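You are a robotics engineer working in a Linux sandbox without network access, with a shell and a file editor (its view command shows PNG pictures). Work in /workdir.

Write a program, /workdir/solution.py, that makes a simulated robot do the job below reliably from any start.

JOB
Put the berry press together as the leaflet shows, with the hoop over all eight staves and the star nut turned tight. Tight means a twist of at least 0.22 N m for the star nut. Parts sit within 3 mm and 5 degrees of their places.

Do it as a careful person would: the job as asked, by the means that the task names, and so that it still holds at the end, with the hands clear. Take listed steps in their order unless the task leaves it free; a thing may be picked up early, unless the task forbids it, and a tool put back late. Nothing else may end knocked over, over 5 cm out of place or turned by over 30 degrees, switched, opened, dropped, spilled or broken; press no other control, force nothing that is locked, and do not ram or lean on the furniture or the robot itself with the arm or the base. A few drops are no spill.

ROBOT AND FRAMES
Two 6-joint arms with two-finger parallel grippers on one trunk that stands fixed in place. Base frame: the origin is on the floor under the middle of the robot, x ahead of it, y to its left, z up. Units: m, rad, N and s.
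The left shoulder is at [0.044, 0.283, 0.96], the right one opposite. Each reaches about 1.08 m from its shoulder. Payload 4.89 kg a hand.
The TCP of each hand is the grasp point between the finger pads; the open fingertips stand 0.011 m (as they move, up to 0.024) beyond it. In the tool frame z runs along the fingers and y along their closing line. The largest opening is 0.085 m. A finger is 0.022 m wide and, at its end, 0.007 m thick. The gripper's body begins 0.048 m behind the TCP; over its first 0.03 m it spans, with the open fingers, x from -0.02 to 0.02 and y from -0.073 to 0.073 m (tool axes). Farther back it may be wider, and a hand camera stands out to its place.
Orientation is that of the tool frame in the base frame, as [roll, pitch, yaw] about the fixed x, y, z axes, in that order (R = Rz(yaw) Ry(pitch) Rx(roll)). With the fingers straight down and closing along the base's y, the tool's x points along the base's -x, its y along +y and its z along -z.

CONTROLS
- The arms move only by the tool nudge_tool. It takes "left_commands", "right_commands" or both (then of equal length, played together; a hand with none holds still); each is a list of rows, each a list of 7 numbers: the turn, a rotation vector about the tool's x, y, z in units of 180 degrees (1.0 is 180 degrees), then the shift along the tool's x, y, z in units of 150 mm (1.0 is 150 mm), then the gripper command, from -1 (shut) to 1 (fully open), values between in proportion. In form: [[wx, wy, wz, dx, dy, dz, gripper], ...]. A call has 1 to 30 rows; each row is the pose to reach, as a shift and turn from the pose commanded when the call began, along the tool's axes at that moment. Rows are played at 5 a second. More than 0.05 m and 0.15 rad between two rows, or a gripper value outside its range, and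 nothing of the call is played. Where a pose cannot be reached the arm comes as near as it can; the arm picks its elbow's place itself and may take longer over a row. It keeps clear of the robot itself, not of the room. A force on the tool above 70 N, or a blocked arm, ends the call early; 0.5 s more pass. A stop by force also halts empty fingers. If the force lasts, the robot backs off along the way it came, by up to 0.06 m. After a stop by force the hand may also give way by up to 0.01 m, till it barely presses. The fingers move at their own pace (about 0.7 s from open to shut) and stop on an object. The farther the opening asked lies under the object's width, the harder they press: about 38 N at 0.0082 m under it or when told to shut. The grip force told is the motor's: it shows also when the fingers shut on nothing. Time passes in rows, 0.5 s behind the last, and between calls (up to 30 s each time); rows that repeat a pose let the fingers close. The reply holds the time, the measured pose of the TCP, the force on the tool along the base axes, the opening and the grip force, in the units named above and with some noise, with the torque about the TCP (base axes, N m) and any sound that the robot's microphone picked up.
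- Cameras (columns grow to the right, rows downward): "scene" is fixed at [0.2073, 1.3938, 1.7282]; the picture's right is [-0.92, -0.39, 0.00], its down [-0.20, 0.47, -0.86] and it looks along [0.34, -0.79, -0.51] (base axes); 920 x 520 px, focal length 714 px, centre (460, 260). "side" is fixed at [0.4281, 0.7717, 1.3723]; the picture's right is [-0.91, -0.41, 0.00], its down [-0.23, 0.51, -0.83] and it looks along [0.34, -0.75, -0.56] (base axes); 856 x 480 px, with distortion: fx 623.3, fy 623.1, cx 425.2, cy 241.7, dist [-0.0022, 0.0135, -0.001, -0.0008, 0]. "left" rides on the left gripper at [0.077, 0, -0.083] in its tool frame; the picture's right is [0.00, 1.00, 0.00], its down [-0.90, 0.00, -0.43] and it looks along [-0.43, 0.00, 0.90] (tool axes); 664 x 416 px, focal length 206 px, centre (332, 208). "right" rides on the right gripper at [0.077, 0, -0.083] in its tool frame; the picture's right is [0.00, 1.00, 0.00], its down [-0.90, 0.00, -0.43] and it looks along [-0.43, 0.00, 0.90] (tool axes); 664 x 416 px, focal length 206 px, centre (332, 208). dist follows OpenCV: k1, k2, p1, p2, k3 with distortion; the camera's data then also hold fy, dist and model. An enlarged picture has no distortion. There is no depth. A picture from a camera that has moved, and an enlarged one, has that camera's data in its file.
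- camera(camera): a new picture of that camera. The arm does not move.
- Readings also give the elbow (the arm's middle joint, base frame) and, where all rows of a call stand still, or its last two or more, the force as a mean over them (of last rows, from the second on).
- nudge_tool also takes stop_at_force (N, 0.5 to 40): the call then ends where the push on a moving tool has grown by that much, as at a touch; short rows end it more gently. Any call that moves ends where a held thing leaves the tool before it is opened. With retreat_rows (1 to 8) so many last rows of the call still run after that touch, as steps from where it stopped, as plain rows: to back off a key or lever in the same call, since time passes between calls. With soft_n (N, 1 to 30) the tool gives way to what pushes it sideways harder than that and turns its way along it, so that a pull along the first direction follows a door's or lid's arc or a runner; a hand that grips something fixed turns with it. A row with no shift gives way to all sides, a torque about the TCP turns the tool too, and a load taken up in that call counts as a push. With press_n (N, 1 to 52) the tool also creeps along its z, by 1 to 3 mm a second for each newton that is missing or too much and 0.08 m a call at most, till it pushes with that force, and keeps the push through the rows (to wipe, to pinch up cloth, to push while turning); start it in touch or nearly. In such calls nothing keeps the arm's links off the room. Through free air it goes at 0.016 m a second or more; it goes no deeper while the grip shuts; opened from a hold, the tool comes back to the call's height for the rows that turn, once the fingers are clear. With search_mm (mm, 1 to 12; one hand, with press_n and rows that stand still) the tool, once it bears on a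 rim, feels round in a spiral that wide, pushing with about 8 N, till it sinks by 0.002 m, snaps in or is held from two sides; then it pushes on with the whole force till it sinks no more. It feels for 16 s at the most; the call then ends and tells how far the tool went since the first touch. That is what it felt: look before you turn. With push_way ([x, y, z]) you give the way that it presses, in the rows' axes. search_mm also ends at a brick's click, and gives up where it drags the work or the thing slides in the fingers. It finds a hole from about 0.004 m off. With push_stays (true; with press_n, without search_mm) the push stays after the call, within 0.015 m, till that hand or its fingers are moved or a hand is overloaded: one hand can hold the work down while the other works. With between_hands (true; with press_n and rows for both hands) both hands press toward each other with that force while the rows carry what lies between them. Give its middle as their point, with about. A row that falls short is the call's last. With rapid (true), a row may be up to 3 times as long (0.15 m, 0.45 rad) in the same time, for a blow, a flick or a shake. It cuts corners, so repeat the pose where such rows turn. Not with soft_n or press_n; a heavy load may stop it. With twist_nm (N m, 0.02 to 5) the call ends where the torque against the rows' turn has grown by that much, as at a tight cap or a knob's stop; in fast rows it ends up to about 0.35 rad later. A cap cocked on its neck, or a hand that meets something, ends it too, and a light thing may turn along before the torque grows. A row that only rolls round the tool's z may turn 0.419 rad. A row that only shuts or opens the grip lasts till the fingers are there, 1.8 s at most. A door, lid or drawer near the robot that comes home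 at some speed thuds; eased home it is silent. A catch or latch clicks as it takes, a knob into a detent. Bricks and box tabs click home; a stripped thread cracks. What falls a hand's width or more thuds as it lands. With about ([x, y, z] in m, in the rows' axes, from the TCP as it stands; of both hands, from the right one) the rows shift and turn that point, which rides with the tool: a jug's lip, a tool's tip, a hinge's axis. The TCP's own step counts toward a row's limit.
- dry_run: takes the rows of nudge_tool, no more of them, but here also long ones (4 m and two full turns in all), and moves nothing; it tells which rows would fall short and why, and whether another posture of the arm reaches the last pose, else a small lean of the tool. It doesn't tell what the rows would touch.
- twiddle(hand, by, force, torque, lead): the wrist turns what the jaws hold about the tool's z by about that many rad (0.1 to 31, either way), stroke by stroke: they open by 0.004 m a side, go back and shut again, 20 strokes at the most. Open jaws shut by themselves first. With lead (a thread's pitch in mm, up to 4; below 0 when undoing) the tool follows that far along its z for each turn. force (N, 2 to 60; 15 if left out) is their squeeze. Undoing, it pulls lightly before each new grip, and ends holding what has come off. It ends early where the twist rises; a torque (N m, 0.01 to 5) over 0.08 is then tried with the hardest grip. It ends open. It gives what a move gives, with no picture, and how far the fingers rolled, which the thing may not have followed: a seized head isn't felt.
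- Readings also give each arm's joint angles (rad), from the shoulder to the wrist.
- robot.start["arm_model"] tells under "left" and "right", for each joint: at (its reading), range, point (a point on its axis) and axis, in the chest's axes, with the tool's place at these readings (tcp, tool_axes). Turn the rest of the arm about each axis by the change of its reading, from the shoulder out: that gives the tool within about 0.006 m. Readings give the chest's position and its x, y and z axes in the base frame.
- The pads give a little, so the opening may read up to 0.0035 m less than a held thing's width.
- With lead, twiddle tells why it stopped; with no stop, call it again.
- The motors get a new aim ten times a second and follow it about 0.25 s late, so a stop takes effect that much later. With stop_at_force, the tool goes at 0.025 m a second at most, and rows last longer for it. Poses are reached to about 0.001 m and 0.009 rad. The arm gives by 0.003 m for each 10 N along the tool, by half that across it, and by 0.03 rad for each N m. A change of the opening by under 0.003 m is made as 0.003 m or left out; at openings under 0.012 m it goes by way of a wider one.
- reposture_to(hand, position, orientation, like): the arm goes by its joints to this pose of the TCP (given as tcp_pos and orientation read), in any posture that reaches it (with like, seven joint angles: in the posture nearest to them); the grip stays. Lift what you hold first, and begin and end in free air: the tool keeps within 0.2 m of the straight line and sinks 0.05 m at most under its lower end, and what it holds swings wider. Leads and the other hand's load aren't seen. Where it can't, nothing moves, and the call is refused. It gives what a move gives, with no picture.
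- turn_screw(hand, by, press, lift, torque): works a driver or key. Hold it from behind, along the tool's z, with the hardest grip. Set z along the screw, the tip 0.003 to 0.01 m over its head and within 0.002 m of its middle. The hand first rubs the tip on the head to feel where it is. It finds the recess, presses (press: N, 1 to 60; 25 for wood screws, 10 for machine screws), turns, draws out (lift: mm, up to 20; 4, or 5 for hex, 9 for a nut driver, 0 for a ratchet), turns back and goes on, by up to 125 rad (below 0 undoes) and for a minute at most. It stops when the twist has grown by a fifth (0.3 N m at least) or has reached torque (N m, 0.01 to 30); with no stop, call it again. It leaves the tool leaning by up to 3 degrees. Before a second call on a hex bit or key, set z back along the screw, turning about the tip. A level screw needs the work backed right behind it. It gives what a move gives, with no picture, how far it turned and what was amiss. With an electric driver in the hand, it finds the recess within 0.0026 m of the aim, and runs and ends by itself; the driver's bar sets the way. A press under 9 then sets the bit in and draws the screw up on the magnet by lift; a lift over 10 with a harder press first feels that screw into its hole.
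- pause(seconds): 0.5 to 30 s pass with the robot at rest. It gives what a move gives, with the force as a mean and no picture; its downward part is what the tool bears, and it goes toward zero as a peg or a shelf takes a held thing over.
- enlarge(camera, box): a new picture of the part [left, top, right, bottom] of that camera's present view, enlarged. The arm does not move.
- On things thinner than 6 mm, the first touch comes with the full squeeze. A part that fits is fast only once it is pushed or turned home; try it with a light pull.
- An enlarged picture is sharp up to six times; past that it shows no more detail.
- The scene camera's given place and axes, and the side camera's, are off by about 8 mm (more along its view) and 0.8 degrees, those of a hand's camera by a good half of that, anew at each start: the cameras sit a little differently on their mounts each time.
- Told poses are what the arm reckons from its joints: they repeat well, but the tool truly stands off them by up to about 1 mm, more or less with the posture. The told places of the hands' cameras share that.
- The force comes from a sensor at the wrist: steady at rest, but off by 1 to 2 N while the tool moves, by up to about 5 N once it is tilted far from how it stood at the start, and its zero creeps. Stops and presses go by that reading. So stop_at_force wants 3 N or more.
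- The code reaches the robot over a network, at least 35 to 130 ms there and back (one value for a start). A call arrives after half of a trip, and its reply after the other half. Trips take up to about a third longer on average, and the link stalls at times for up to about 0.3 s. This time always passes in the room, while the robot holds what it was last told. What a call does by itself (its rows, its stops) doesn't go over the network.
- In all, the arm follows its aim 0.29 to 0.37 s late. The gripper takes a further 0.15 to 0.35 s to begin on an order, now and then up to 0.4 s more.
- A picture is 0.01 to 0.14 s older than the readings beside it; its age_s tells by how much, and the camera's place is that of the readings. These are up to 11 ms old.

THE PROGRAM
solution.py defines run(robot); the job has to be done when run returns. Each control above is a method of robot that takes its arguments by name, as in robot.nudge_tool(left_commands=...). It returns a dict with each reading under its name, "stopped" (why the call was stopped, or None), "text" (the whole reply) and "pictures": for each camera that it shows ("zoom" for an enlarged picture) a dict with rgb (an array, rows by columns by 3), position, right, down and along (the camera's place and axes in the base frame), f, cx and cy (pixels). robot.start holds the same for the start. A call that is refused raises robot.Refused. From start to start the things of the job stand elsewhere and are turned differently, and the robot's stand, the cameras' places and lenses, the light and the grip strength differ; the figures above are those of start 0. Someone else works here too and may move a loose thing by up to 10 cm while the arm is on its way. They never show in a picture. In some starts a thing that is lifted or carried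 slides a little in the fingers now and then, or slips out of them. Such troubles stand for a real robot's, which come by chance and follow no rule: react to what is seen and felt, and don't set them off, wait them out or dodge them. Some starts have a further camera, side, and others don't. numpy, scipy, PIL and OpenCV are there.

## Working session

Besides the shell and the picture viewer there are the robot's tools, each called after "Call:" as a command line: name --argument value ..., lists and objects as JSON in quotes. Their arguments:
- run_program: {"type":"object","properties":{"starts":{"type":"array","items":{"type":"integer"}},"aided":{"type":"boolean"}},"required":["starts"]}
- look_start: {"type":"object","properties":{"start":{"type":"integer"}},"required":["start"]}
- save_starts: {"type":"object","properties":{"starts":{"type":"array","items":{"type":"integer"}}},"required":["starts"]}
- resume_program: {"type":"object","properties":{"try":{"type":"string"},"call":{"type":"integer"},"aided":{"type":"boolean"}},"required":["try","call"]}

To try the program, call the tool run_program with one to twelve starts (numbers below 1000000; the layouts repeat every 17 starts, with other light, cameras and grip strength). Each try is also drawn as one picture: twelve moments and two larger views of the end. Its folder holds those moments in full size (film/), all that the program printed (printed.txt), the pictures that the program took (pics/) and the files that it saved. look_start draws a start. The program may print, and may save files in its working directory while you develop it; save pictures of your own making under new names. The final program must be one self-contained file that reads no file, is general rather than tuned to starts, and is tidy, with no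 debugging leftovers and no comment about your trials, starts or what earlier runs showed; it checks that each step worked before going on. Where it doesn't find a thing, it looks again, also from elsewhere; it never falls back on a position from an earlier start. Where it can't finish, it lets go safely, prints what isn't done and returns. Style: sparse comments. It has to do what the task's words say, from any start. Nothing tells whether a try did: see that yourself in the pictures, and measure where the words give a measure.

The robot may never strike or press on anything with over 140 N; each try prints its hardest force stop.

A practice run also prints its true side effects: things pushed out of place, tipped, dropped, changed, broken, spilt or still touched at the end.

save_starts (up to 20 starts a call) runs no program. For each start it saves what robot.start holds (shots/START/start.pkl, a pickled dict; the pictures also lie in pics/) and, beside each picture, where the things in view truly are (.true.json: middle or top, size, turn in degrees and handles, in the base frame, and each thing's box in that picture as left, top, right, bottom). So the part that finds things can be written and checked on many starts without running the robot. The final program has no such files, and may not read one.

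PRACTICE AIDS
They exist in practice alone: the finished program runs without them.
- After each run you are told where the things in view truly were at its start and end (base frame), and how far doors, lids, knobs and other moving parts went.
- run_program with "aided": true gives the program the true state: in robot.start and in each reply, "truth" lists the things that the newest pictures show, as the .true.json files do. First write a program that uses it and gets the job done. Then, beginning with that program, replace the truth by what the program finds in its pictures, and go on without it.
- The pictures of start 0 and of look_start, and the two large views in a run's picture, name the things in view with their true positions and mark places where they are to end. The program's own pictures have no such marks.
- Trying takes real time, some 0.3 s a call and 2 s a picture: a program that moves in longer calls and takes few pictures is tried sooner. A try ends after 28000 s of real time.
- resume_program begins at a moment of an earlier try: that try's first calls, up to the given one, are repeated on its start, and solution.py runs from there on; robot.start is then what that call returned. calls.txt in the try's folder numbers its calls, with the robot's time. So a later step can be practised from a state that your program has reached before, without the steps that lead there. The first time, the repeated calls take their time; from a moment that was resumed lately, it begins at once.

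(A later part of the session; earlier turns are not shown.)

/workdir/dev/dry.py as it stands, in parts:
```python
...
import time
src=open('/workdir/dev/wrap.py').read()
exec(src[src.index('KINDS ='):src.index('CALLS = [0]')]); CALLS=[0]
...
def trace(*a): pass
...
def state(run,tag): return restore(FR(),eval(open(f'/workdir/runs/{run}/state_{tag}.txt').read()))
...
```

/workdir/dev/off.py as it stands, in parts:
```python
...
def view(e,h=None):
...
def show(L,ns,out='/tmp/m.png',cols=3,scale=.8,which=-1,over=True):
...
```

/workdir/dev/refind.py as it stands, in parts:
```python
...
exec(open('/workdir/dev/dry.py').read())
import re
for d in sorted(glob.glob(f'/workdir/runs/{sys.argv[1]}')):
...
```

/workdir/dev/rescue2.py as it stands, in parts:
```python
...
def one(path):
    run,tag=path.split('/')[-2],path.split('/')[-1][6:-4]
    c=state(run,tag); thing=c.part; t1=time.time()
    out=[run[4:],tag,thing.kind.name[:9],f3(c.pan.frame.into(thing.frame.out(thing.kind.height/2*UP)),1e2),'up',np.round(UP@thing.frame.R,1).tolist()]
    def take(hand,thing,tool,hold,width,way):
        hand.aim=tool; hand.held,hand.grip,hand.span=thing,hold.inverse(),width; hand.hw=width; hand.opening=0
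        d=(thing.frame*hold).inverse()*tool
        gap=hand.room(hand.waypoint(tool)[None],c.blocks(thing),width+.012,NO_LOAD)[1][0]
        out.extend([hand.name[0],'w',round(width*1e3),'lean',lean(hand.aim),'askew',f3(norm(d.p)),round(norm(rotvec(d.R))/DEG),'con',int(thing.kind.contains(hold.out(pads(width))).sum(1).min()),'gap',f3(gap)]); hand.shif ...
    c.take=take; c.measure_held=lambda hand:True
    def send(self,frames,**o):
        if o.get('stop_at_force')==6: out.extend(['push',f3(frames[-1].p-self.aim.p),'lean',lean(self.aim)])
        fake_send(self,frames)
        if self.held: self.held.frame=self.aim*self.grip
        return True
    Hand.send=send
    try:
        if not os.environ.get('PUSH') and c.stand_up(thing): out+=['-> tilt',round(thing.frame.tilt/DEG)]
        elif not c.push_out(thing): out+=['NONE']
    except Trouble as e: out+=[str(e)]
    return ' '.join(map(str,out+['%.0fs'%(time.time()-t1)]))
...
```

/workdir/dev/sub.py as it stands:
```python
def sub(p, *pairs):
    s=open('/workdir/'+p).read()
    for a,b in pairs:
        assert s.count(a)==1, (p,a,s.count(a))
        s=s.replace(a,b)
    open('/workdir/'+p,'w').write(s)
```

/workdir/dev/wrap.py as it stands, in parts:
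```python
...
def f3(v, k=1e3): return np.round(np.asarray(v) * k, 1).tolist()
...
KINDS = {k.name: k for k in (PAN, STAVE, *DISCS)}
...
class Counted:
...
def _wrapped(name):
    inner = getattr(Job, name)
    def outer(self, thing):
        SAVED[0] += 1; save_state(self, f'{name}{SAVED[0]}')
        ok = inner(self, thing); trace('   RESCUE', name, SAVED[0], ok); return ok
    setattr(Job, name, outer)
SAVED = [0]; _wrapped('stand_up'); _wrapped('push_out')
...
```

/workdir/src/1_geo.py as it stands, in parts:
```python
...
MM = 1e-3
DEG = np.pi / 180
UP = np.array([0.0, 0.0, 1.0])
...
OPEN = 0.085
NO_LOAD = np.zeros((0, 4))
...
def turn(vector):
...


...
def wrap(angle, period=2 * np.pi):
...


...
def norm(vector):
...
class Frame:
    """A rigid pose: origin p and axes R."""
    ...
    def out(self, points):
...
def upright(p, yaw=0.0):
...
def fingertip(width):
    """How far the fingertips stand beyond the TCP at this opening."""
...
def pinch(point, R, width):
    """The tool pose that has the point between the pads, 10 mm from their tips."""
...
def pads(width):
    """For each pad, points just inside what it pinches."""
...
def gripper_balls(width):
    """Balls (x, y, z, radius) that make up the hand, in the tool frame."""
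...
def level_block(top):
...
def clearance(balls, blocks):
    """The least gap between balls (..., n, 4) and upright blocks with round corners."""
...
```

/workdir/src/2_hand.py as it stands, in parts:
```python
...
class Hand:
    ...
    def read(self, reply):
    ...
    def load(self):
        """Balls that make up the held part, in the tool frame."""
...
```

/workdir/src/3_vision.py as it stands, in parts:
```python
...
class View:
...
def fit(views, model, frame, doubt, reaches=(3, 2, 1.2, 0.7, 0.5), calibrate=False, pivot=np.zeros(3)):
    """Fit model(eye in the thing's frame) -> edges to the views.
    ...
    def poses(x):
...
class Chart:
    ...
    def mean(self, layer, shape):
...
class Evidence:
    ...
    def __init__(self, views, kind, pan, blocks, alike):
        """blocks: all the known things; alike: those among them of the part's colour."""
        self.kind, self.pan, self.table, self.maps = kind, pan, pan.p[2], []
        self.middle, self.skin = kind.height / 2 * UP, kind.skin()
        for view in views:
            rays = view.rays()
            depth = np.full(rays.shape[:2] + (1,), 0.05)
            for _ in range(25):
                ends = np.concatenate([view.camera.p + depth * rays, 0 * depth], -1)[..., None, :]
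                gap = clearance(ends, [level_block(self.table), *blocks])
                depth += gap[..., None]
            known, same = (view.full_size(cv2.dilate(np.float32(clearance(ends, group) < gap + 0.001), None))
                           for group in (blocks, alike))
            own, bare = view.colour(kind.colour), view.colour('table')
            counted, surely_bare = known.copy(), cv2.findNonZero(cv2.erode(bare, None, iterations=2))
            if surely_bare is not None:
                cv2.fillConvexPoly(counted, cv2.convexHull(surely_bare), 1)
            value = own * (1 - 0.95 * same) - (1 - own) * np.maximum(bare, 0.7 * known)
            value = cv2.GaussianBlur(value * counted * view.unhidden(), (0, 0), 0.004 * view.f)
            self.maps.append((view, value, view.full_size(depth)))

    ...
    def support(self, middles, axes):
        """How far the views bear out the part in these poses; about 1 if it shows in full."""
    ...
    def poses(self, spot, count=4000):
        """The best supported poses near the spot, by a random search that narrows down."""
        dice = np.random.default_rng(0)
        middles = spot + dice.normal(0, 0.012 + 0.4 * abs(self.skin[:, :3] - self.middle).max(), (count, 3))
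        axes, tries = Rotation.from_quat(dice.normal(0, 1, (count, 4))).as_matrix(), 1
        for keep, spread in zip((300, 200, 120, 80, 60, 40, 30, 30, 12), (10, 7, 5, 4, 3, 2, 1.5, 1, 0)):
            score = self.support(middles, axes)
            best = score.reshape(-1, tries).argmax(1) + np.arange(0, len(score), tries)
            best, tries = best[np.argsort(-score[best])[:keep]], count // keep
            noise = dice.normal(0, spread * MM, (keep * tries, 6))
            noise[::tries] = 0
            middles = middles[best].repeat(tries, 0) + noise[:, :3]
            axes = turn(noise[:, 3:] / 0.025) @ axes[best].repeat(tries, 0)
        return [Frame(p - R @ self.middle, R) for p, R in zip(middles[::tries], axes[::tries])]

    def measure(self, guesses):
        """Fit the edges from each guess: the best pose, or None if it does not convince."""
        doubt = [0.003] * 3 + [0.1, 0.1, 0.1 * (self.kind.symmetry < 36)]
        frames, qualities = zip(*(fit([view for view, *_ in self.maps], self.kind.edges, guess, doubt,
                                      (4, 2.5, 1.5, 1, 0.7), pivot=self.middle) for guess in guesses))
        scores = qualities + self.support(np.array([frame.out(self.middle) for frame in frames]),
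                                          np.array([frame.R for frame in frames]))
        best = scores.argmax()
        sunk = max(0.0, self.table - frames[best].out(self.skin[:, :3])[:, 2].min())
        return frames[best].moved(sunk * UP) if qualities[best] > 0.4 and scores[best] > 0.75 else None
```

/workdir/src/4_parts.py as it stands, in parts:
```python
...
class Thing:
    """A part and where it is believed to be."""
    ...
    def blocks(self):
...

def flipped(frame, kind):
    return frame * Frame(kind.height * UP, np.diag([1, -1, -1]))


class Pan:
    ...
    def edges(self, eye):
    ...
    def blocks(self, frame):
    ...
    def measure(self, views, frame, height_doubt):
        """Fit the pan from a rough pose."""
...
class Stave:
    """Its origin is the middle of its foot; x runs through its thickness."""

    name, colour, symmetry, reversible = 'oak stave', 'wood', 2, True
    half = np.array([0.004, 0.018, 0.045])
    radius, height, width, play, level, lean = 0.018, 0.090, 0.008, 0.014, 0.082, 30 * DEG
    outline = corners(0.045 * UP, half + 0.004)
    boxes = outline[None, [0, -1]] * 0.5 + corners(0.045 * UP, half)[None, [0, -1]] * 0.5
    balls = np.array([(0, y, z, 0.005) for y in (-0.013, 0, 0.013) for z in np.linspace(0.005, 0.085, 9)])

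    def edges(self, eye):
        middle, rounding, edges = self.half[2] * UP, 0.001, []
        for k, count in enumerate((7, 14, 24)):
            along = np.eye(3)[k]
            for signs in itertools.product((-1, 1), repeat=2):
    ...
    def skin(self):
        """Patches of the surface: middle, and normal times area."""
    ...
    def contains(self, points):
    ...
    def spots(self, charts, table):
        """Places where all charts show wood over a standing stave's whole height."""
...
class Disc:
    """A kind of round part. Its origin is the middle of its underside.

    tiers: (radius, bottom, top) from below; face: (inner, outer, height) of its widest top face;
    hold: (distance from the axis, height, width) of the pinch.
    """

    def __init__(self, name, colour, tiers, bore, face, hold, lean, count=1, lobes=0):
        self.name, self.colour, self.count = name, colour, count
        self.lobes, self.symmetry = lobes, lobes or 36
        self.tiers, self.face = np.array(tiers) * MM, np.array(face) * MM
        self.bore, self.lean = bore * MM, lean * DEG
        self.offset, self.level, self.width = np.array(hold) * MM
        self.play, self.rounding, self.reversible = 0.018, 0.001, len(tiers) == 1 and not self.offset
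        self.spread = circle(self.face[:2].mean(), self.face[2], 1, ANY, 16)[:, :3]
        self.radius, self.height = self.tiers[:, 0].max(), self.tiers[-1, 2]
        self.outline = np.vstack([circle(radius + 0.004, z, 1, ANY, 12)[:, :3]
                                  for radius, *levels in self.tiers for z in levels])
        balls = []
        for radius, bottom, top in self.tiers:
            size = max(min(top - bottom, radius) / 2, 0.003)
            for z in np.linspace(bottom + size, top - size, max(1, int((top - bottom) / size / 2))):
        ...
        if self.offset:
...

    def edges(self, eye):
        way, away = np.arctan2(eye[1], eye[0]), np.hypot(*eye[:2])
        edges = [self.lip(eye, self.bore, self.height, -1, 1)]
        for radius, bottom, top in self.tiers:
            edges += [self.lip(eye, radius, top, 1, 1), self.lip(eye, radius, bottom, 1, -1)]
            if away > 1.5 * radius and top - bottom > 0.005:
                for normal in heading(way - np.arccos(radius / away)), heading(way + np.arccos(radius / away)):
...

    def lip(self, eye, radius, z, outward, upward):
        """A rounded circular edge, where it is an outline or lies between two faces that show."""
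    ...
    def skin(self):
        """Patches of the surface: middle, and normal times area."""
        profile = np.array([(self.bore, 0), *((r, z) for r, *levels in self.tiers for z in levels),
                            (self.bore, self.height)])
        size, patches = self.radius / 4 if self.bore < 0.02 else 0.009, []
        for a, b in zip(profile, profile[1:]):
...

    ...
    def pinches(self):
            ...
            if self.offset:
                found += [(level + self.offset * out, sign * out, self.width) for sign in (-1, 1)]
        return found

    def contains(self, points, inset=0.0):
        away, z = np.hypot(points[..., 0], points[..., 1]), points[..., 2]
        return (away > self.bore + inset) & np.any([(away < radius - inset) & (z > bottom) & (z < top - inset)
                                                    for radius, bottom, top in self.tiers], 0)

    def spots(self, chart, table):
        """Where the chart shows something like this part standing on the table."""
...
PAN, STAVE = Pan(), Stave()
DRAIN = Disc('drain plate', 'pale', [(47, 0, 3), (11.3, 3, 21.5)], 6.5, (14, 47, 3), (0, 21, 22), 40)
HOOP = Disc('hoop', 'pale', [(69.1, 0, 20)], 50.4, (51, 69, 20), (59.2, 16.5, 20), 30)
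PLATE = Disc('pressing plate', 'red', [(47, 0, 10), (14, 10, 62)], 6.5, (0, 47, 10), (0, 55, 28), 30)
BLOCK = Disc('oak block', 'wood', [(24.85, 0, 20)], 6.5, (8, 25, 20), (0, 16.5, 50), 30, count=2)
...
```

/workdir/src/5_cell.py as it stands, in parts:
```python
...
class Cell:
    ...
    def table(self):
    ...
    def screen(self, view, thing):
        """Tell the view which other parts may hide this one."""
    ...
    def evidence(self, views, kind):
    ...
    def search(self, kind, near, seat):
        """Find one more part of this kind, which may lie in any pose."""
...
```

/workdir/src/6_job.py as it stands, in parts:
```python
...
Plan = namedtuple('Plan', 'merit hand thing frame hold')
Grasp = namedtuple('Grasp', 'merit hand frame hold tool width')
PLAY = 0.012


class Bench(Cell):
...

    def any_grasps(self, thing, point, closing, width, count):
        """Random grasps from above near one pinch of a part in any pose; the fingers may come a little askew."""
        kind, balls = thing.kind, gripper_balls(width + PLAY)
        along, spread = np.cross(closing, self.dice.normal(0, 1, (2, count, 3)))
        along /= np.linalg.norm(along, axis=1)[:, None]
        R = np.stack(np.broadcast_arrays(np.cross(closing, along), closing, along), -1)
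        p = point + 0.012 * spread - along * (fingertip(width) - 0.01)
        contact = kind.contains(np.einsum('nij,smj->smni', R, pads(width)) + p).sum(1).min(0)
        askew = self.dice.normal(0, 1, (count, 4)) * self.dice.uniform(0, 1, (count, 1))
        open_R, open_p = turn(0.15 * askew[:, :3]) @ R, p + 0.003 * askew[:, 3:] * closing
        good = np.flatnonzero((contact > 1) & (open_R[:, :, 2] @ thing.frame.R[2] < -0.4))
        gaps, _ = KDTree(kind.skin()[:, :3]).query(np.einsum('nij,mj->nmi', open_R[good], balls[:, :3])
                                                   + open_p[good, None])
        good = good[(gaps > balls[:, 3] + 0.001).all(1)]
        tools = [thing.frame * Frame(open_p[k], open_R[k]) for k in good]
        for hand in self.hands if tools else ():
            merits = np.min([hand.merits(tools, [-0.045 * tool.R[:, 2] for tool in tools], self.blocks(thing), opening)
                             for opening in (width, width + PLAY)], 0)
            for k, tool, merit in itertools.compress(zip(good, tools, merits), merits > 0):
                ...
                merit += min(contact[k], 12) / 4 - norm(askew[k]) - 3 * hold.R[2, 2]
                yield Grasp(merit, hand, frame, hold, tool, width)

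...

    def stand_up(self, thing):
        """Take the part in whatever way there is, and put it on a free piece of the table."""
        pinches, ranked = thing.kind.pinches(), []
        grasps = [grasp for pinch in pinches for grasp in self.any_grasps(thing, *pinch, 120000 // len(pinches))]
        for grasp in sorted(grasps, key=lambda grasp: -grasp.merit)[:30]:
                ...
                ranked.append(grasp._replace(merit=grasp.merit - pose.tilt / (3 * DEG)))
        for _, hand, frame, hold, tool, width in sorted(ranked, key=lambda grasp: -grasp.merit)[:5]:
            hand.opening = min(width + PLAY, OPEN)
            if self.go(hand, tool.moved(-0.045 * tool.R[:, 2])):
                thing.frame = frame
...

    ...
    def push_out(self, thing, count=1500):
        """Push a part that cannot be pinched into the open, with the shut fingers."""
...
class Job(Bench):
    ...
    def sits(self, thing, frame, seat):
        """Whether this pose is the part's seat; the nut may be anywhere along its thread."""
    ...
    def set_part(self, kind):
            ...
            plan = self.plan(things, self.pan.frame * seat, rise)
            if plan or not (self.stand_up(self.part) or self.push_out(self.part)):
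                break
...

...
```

```bash
cd /workdir && python3 - <<'E'
exec(open('dev/sub.py').read())
sub('src/4_parts.py',
("""def flipped(frame, kind):
    return frame * Frame(kind.height * UP, np.diag([1, -1, -1]))
""","""def flipped(frame, kind):
    \"\"\"The pose turned upside down about the part's widest tier.\"\"\"
    return frame * Frame(2 * kind.waist * UP, np.diag([1, -1, -1]))
"""),
("    radius, height, width, play, level, lean = 0.018, 0.090, 0.008, 0.014, 0.082, 30 * DEG\n",
 "    radius, height, waist = 0.018, 0.090, 0.045\n    width, play, level, lean = 0.008, 0.014, 0.082, 30 * DEG\n"),
("""    hold: (distance from the axis, height, width) of the pinch.
""","""    hold: (distance from the axis, height, width) of the pinch; hollow: (radius, depth) of a recess below.
"""),
("count=1, lobes=0):","count=1, lobes=0, hollow=None):"),
("""        self.bore, self.lean = bore * MM, lean * DEG
""","""        self.bore, self.hollow, self.lean = bore * MM, np.array(hollow or (bore, 0)) * MM, lean * DEG
"""),
("""        self.radius, self.height = self.tiers[:, 0].max(), self.tiers[-1, 2]
""","""        self.radius, self.height = self.tiers[:, 0].max(), self.tiers[-1, 2]
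        self.waist = self.tiers[self.tiers[:, 0].argmax(), 1:].mean()
"""),
("""        edges = [self.lip(eye, self.bore, self.height, -1, 1)]
""","""        edges = [self.lip(eye, self.bore, self.height, -1, 1)]
        if eye[2] < 0:
            edges.append(self.lip(eye, self.hollow[0], 0, -1, -1))
"""),
("""        profile = np.array([(self.bore, 0), *((r, z) for r, *levels in self.tiers for z in levels),
                            (self.bore, self.height)])
""","""        recess = [(self.bore, self.hollow[1]), self.hollow] if self.hollow[1] else []
        profile = np.array([*recess, (self.hollow[0], 0), *((r, z) for r, *levels in self.tiers for z in levels),
                            (self.bore, self.height)])
"""),
("""                found += [(level + self.offset * out, sign * out, self.width) for sign in (-1, 1)]
""","""                found += [(level + (inner + radius) / 2 * out, sign * out, radius - inner)
                          for inner in (self.bore, self.hollow[0]) for sign in (-1, 1)]
"""),
("""        return (away > self.bore + inset) & np.any([(away < radius - inset) & (z > bottom) & (z < top - inset)
                                                    for radius, bottom, top in self.tiers], 0)
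""","""        inner = np.where(z < self.hollow[1], self.hollow[0], self.bore)
        return (away > inner + inset) & np.any([(away < radius - inset) & (z > bottom) & (z < top - inset)
                                                for radius, bottom, top in self.tiers], 0)
"""),
("(59.2, 16.5, 20), 30)","(59.2, 16.5, 20), 30, hollow=(66.2, 17))"))
sub('src/3_vision.py',
("        self.middle, self.skin = kind.height / 2 * UP, kind.skin()\n","        self.middle, self.skin, self.solids = kind.height / 2 * UP, kind.skin(), [level_block(self.table), *blocks]\n"),
("clearance(ends, [level_block(self.table), *blocks])","clearance(ends, self.solids)"),
("30, 30, 12), (10","30, 30, 8), (10"),
("""        return [Frame(p - R @ self.middle, R) for p, R in zip(middles[::tries], axes[::tries])]
""","""        poses = [Frame(p - R @ self.middle, R) for p, R in zip(middles[::tries], axes[::tries])]
        return poses + [flipped(pose, self.kind) for pose in poses]
"""),
("""        scores = qualities + self.support(np.array([frame.out(self.middle) for frame in frames]),
                                          np.array([frame.R for frame in frames]))
        best = scores.argmax()
        sunk = max(0.0, self.table - frames[best].out(self.skin[:, :3])[:, 2].min())
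""","""        skins = np.array([np.c_[frame.out(self.skin[:, :3]), np.zeros(len(self.skin))] for frame in frames])
        floating = (clearance(skins, self.solids) - 0.003).clip(0, 0.02)
        scores = qualities - 12 * floating + self.support(np.array([frame.out(self.middle) for frame in frames]),
                                                          np.array([frame.R for frame in frames]))
        best = scores.argmax()
        sunk = max(0.0, self.table - skins[best, :, 2].min())
"""))
E
cat > dev/refind2.py <<'E'
# offline: redo the close search for chosen FOUND pictures. usage: refind2.py RUN STATE pic,pic,...
__name__='x'
exec(open('/workdir/dev/dry.py').read())
import re
run=sys.argv[1]; L=load(run)
for l in open(f'/workdir/runs/{run}/trace.txt'):
    m=re.search(r'STEP (\d+)',l)
    if m: step=int(m[1])
    m=re.search(r'FOUND (.*) (\[.*\]) tilt (\d+) pic (\d+)',l)
    if m and (len(sys.argv)<3 or m[4] in sys.argv[2].split(',')):
        c=state(run,step-1); kind=KINDS[m[1]]; spot=np.array(eval(m[2]))*MM; last=int(m[4])
        nxt=state(run,step) if os.path.exists(f'/workdir/runs/{run}/state_{step}.txt') else None
        loose=c.loose(kind)
        if kind is STAVE and nxt: loose=[t for t in loose if all(norm(t.frame.p-o.frame.p)>.01 for o in nxt.loose(kind))]
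        elif kind is BLOCK: loose=sorted(loose,key=lambda t:-t.score)
        if loose: c.things.remove(loose[0])
        views=[view(L[n]) for n in (last-2,last-1,last)]
        ev=c.evidence(views,kind); guesses=[p for s in ev.spots(spot,.08)[:1] for p in ev.poses(s)]
        thing=Thing(kind,Frame(spot))
        for v in views: c.screen(v,thing)
        seat,_=c.seat(kind); f=ev.measure(guesses+[c.pan.frame*seat])
        print(run[9:],last,kind.name[:9],m[2],m[3],'new',f and (f3(f.out(kind.height/2*UP)-spot),round(f.tilt/DEG),c.sits(thing,f,seat)),flush=True)
E
sed -i 's/^import re$/import re,os/' dev/refind2.py
(for s in 0 1 2; do python3 dev/refind2.py 026_start$s; done 2>&1 | tail -16) > /tmp/o1 & (for s in 3 5 9; do python3 dev/refind2.py 026_start$s; done 2>&1 | tail -14) > /tmp/o2; wait; cat /tmp/o1 /tmp/o2
```

```text
0 29 drain pla [765.3, 50.5, 791.0] 0 new ([-0.0, 0.1, 0.0], 1, True)
0 75 hoop [766.3, 52.8, 862.9] 1 new ([0.0, 0.0, -0.0], 1, True)
0 91 pressing  [903.5, 385.6, 770.5] 0 new ([0.0, 0.0, 0.5], 0, False)
0 113 oak block [624.6, -474.3, 750.8] 1 new ([0.0, -0.1, 0.4], 1, False)
1 29 drain pla [704.4, 421.9, 768.9] 1 new ([-0.2, -0.2, -18.0], 179, False)
1 39 drain pla [704.2, 421.5, 768.7] 0 new ([-0.2, -0.0, -17.8], 179, False)
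1 49 drain pla [704.3, 421.8, 768.9] 1 new ([-0.1, -0.2, -18.0], 180, False)
1 59 drain pla [704.0, 421.6, 750.8] 179 new ([-0.0, 0.0, 0.2], 179, False)
2 43 oak stave [835.4, -309.5, 785.8] 0 new ([0.0, 0.0, -1.0], 180, False)
2 83 hoop [875.2, 11.5, 865.8] 15 new ([0.0, 0.0, -0.0], 15, False)
2 90 hoop [863.7, 429.9, 750.2] 0 new ([0.0, -0.0, 0.1], 0, False)
2 107 pressing  [990.1, 272.6, 770.5] 0 new ([-0.0, 0.0, 1.0], 0, False)
2 125 oak block [865.7, -0.0, 873.6] 1 new ([0.0, -0.0, -0.0], 2, True)
3 29 drain pla [539.7, 524.0, 750.9] 0 new ([-0.0, 0.0, -0.2], 0, False)
3 80 hoop [668.7, 152.4, 863.2] 1 new ([0.0, 0.0, 0.0], 1, False)
5 29 drain pla [783.4, 172.2, 755.3] 152 new ([0.0, 0.1, 0.1], 152, False)
5 36 drain pla [610.7, 422.0, 751.3] 0 new ([-0.0, -0.0, -0.1], 0, False)
5 78 oak stave [807.8, 221.5, 789.6] 5 new ([0.1, 0.0, 0.0], 175, False)
5 94 hoop [872.6, -105.9, 752.2] 179 new ([0.1, 0.1, -0.2], 178, False)
5 103 hoop [875.1, -98.2, 752.2] 178 new ([0.2, 0.1, -0.7], 179, False)
5 112 hoop [867.8, -99.1, 751.9] 0 new ([0.2, -0.2, -0.3], 179, False)
5 122 hoop [862.4, -90.2, 752.4] 179 new ([0.1, 0.0, -0.6], 179, False)
5 131 hoop [869.0, -80.9, 752.1] 179 new ([0.2, -0.1, -0.6], 179, False)
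9 29 drain pla [471.0, 385.4, 751.1] 0 new ([0.0, 0.0, -0.0], 0, False)
9 77 hoop [528.0, -223.1, 749.3] 0 new None
```

```bash
cd /workdir && cat > /tmp/a5.py <<'E'
__name__='x'
exec(open('/workdir/dev/dry.py').read())
run='026_start9'; L=load(run); c=state(run,9); kind=HOOP; c.things.remove(c.loose(HOOP)[0]); spot=np.array([.528,-.223,.749])
views=[view(L[n]) for n in (75,76,77)]
ev=c.evidence(views,kind); sp=ev.spots(spot,.08); print(f3(sp)); guesses=[p for s in sp[:1] for p in ev.poses(s)]
thing=Thing(kind,Frame(spot))
for v in views: c.screen(v,thing)
for g in guesses[:9]+[upright(spot-.01*UP)]:
    f,q=fit(views,kind.edges,g,[.003]*3+[.1,.1,0],(4,2.5,1.5,1,.7),pivot=ev.middle)
    print(f3(g.out(ev.middle)),round(g.tilt/DEG),round(float(ev.support(g.out(ev.middle)[None],g.R[None])[0]),2),'->',f3(f.out(ev.middle)),round(f.tilt/DEG),round(q,2),round(float(ev.support(f.out(ev.middle)[None],f.R[None])[0]),2))
show(L,[75,76,77],over=False,scale=.8)
E
python3 /tmp/a5.py
```

```text
[[604.0, -219.0, 743.1], [472.0, -225.0, 749.1], [544.0, -165.0, 755.1]]
[731.1, -210.0, 810.2] 101 0.01 -> [726.2, -211.0, 807.2] 106 0.12 -0.05
[718.7, -209.6, 806.4] 66 0.01 -> [715.8, -209.4, 808.6] 66 0.14 0.01
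[717.6, -211.1, 807.2] 65 0.01 -> [715.6, -210.0, 809.5] 66 0.14 0.01
[715.0, -208.2, 807.3] 64 0.01 -> [711.3, -209.8, 808.0] 62 0.13 0.0
[712.4, -215.5, 804.3] 60 0.01 -> [708.9, -218.8, 804.8] 58 0.14 0.0
[724.0, -241.7, 808.6] 106 0.0 -> [720.6, -241.2, 809.6] 108 0.15 0.0
[741.9, -250.5, 809.5] 94 0.0 -> [743.0, -252.9, 810.6] 93 0.12 0.0
[671.6, -323.4, 796.2] 46 0.0 -> [671.8, -323.6, 796.5] 46 0.05 0.0
[731.1, -210.0, 810.2] 79 0.0 -> [728.6, -210.4, 813.3] 80 0.14 0.0
[528.0, -223.0, 749.0] 0 0.86 -> [528.0, -223.1, 748.1] 0 0.68 0.79
```

View /tmp/m.png

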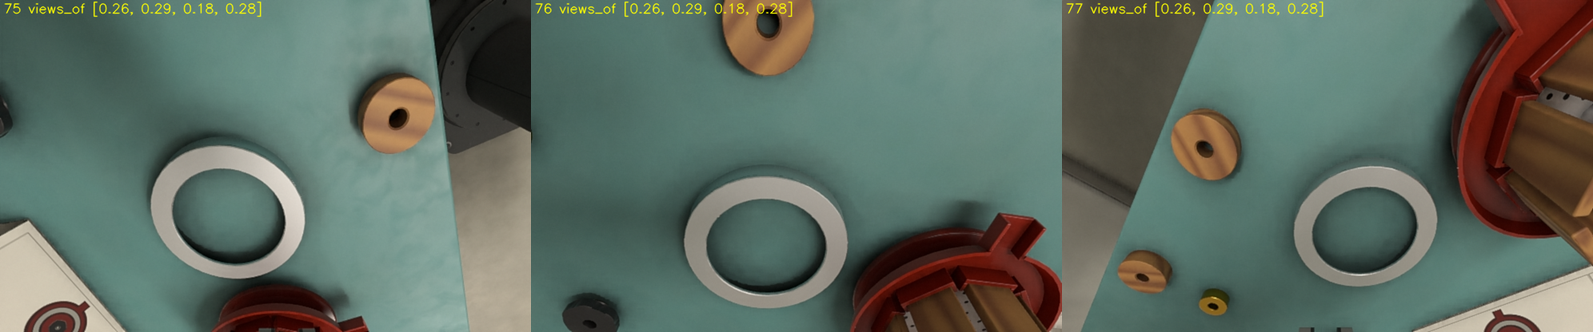

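```bash
cd /workdir && python3 - <<'E'
exec(open('dev/sub.py').read())
sub('src/3_vision.py',
("""        axes, tries = Rotation.from_quat(dice.normal(0, 1, (count, 4))).as_matrix(), 1
""","""        turns = dice.normal(0, 1, (count, 4))
        # A third of the guesses stand upright on the table.
        turns[::3, :2], middles[::3, 2] = 0, self.table + self.middle[2]
        axes, tries = Rotation.from_quat(turns).as_matrix(), 1
"""))
sub('src/6_job.py',
("    def any_grasps(self, thing, point, closing, width, count):","    def any_grasps(self, thing, point, closing, width, play, count):"),
("        kind, balls = thing.kind, gripper_balls(width + PLAY)\n","        kind, opening = thing.kind, min(width + play, OPEN)\n"),
("""        p = point + 0.012 * spread - along * (fingertip(width) - 0.01)
        contact = kind.contains(np.einsum('nij,smj->smni', R, pads(width)) + p).sum(1).min(0)
        askew = self.dice.normal(0, 1, (count, 4)) * self.dice.uniform(0, 1, (count, 1))
        open_R, open_p = turn(0.15 * askew[:, :3]) @ R, p + 0.003 * askew[:, 3:] * closing
""","""        askew = self.dice.normal(0, 1, (count, 4)) * self.dice.uniform(0, 1, (count, 1))
        middle, depth = point + 0.012 * spread, fingertip(width) - 0.01
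        open_R = turn(12 * play * askew[:, :3]) @ R
        p, open_p = middle - depth * along, middle - depth * open_R[:, :, 2] + play / 4 * askew[:, 3:] * closing
        contact = kind.contains(np.einsum('nij,smj->smni', R, pads(width)) + p).sum(1).min(0)
        balls = gripper_balls(opening)
"""),
("""self.blocks(thing), opening)
                             for opening in (width, width + PLAY)], 0)""","""self.blocks(thing), apart)
                             for apart in (width, opening)], 0)"""),
("yield Grasp(merit, hand, frame, hold, tool, width)","yield Grasp(merit, hand, frame, hold, tool, width, opening)"),
("'merit hand frame hold tool width')\nPLAY = 0.012\n","'merit hand frame hold tool width opening')\n"),
("    def stand_up(self, thing):","    def stand_up(self, thing, play):"),
("self.any_grasps(thing, *pinch, 120000 // len(pinches))]","self.any_grasps(thing, *pinch, play, 120000 // len(pinches))]"),
("for _, hand, frame, hold, tool, width in sorted(ranked","for _, hand, frame, hold, tool, width, opening in sorted(ranked"),
("            hand.opening = min(width + PLAY, OPEN)\n","            hand.opening = opening\n"),
("(self.stand_up(self.part) or self.push_out(self.part))","(self.stand_up(self.part, 0.012) or self.stand_up(self.part, 0.03) or self.push_out(self.part))"))
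sub('dev/wrap.py',("def outer(self, thing):","def outer(self, thing, *a):"),("inner(self, thing); trace('   RESCUE', name, SAVED[0], ok)","inner(self, thing, *a); trace('   RESCUE', name, SAVED[0], ok, *a)"))
sub('dev/rescue2.py',("c.stand_up(thing)","(c.stand_up(thing,.012) or out.append('wide') or c.stand_up(thing,.03))"),("width+.012,NO_LOAD","hand.opening0,NO_LOAD"),("hand.aim=tool; hand.held","hand.opening0=hand.opening; hand.aim=tool; hand.held"))
E
python3 dev/refind2.py 026_start9 77 & python3 dev/refind2.py 026_start2 83,90; wait;  python3 dev/rescue2.py '026_start[125]' | sed 's/stand_up//; s/start//'
```

```text
2 83 hoop [875.2, 11.5, 865.8] 15 new ([0.0, 0.0, -0.0], 15, False)
9 77 hoop [528.0, -223.1, 749.3] 0 new ([0.0, 0.0, 1.2], 0, False)
2 90 hoop [863.7, 429.9, 750.2] 0 new ([0.1, -0.0, 0.1], 0, False)
1 1 drain pla [-1.0, 37.1, 1.1] up [0.0, 0.0, -1.0] wide l w 3 lean 40 askew 19.8 51 con 13 gap 4.7 -> tilt 30 3s
2 1 hoop [0.9, 1.0, 12.6] up [-0.2, 0.1, 1.0] l w 19 lean 31 askew 0.1 0 con 3 gap 7.3 -> tilt 0 6s
5 1 drain pla [1.8, 12.2, 1.5] up [-0.1, -0.5, -0.9] l w 3 lean 54 askew 3.5 10 con 3 gap 3.3 -> tilt 30 5s
5 2 hoop [10.7, -15.6, 1.2] up [-0.0, 0.0, -1.0] r w 3 lean 59 askew 0.5 4 con 11 gap 6.0 -> tilt 60 12s
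5 3 hoop [11.0, -14.8, 1.3] up [0.0, -0.0, -1.0] r w 3 lean 50 askew 0.3 1 con 10 gap 9.1 -> tilt 60 12s
5 4 hoop [9.7, -14.1, 1.2] up [0.0, -0.0, -1.0] r w 3 lean 50 askew 0.3 1 con 10 gap 9.2 -> tilt 60 12s
5 5 hoop [10.3, -13.1, 1.2] up [0.0, 0.0, -1.0] r w 3 lean 64 askew 0.1 1 con 4 gap 14.3 -> tilt 50 12s
```

```bash
cd /workdir; ls; ls dev; wc -l src/*; cat mk.sh res.sh tr.sh; awk 'length>120 {print FILENAME": "FNR": "length}' src/*.py
```

```text
dev
fit0.py
kin.py
lay.py
lib0.py
mk.sh
mont.py
pics
res.sh
runs
shots
solution.py
src
start0
t1.py
tr.sh
dropper.py
dry.py
ev_proto.py
moves.py
off.py
refind.py
refind2.py
rescue2.py
rescue_off.py
solution_022.py
sub.py
summ.py
t_a.py
t_b.py
t_c.py
t_data.py
t_full.py
t_survey.py
wrap.py
  172 src/1_geo.py
  230 src/2_hand.py
  311 src/3_vision.py
  299 src/4_parts.py
  238 src/5_cell.py
  461 src/6_job.py
 1711 total
#!/bin/bash
cd /workdir; cat src/[0-9]*.py "$@" > solution.py; python3 -c "import ast;ast.parse(open('solution.py').read())"
#!/bin/bash
# ./res.sh RUN TAG test.py : build a solution that resumes from that saved state
cd /workdir; (echo; echo -n "STATE = "; cat runs/$1/state_$2.txt; echo) > /tmp/state.py
./mk.sh dev/wrap.py /tmp/state.py $3; grep -o "'calls': [0-9]*" /tmp/state.py
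#!/bin/bash
# ./tr.sh RUN PATTERN : compact trace
grep -E "$2" /workdir/runs/$1/trace.txt | sed -E 's/stopped in row ([0-9]+) \((left|right) hand\): /STOP\1 /; s/the force on the tool changed by as much as was asked/force/; s/; the commanded pose now lies on the row.s line, as far along as the tool got//; s/; the commanded pose is now the measured one/ =meas/; s/the (left|right) tool went since the first touch/went/; s/stop_at_force/saf/; s/, /,/g; s/ +/ /g' | cut -c1-${3:-260}
src/6_job.py: 298: 123
```

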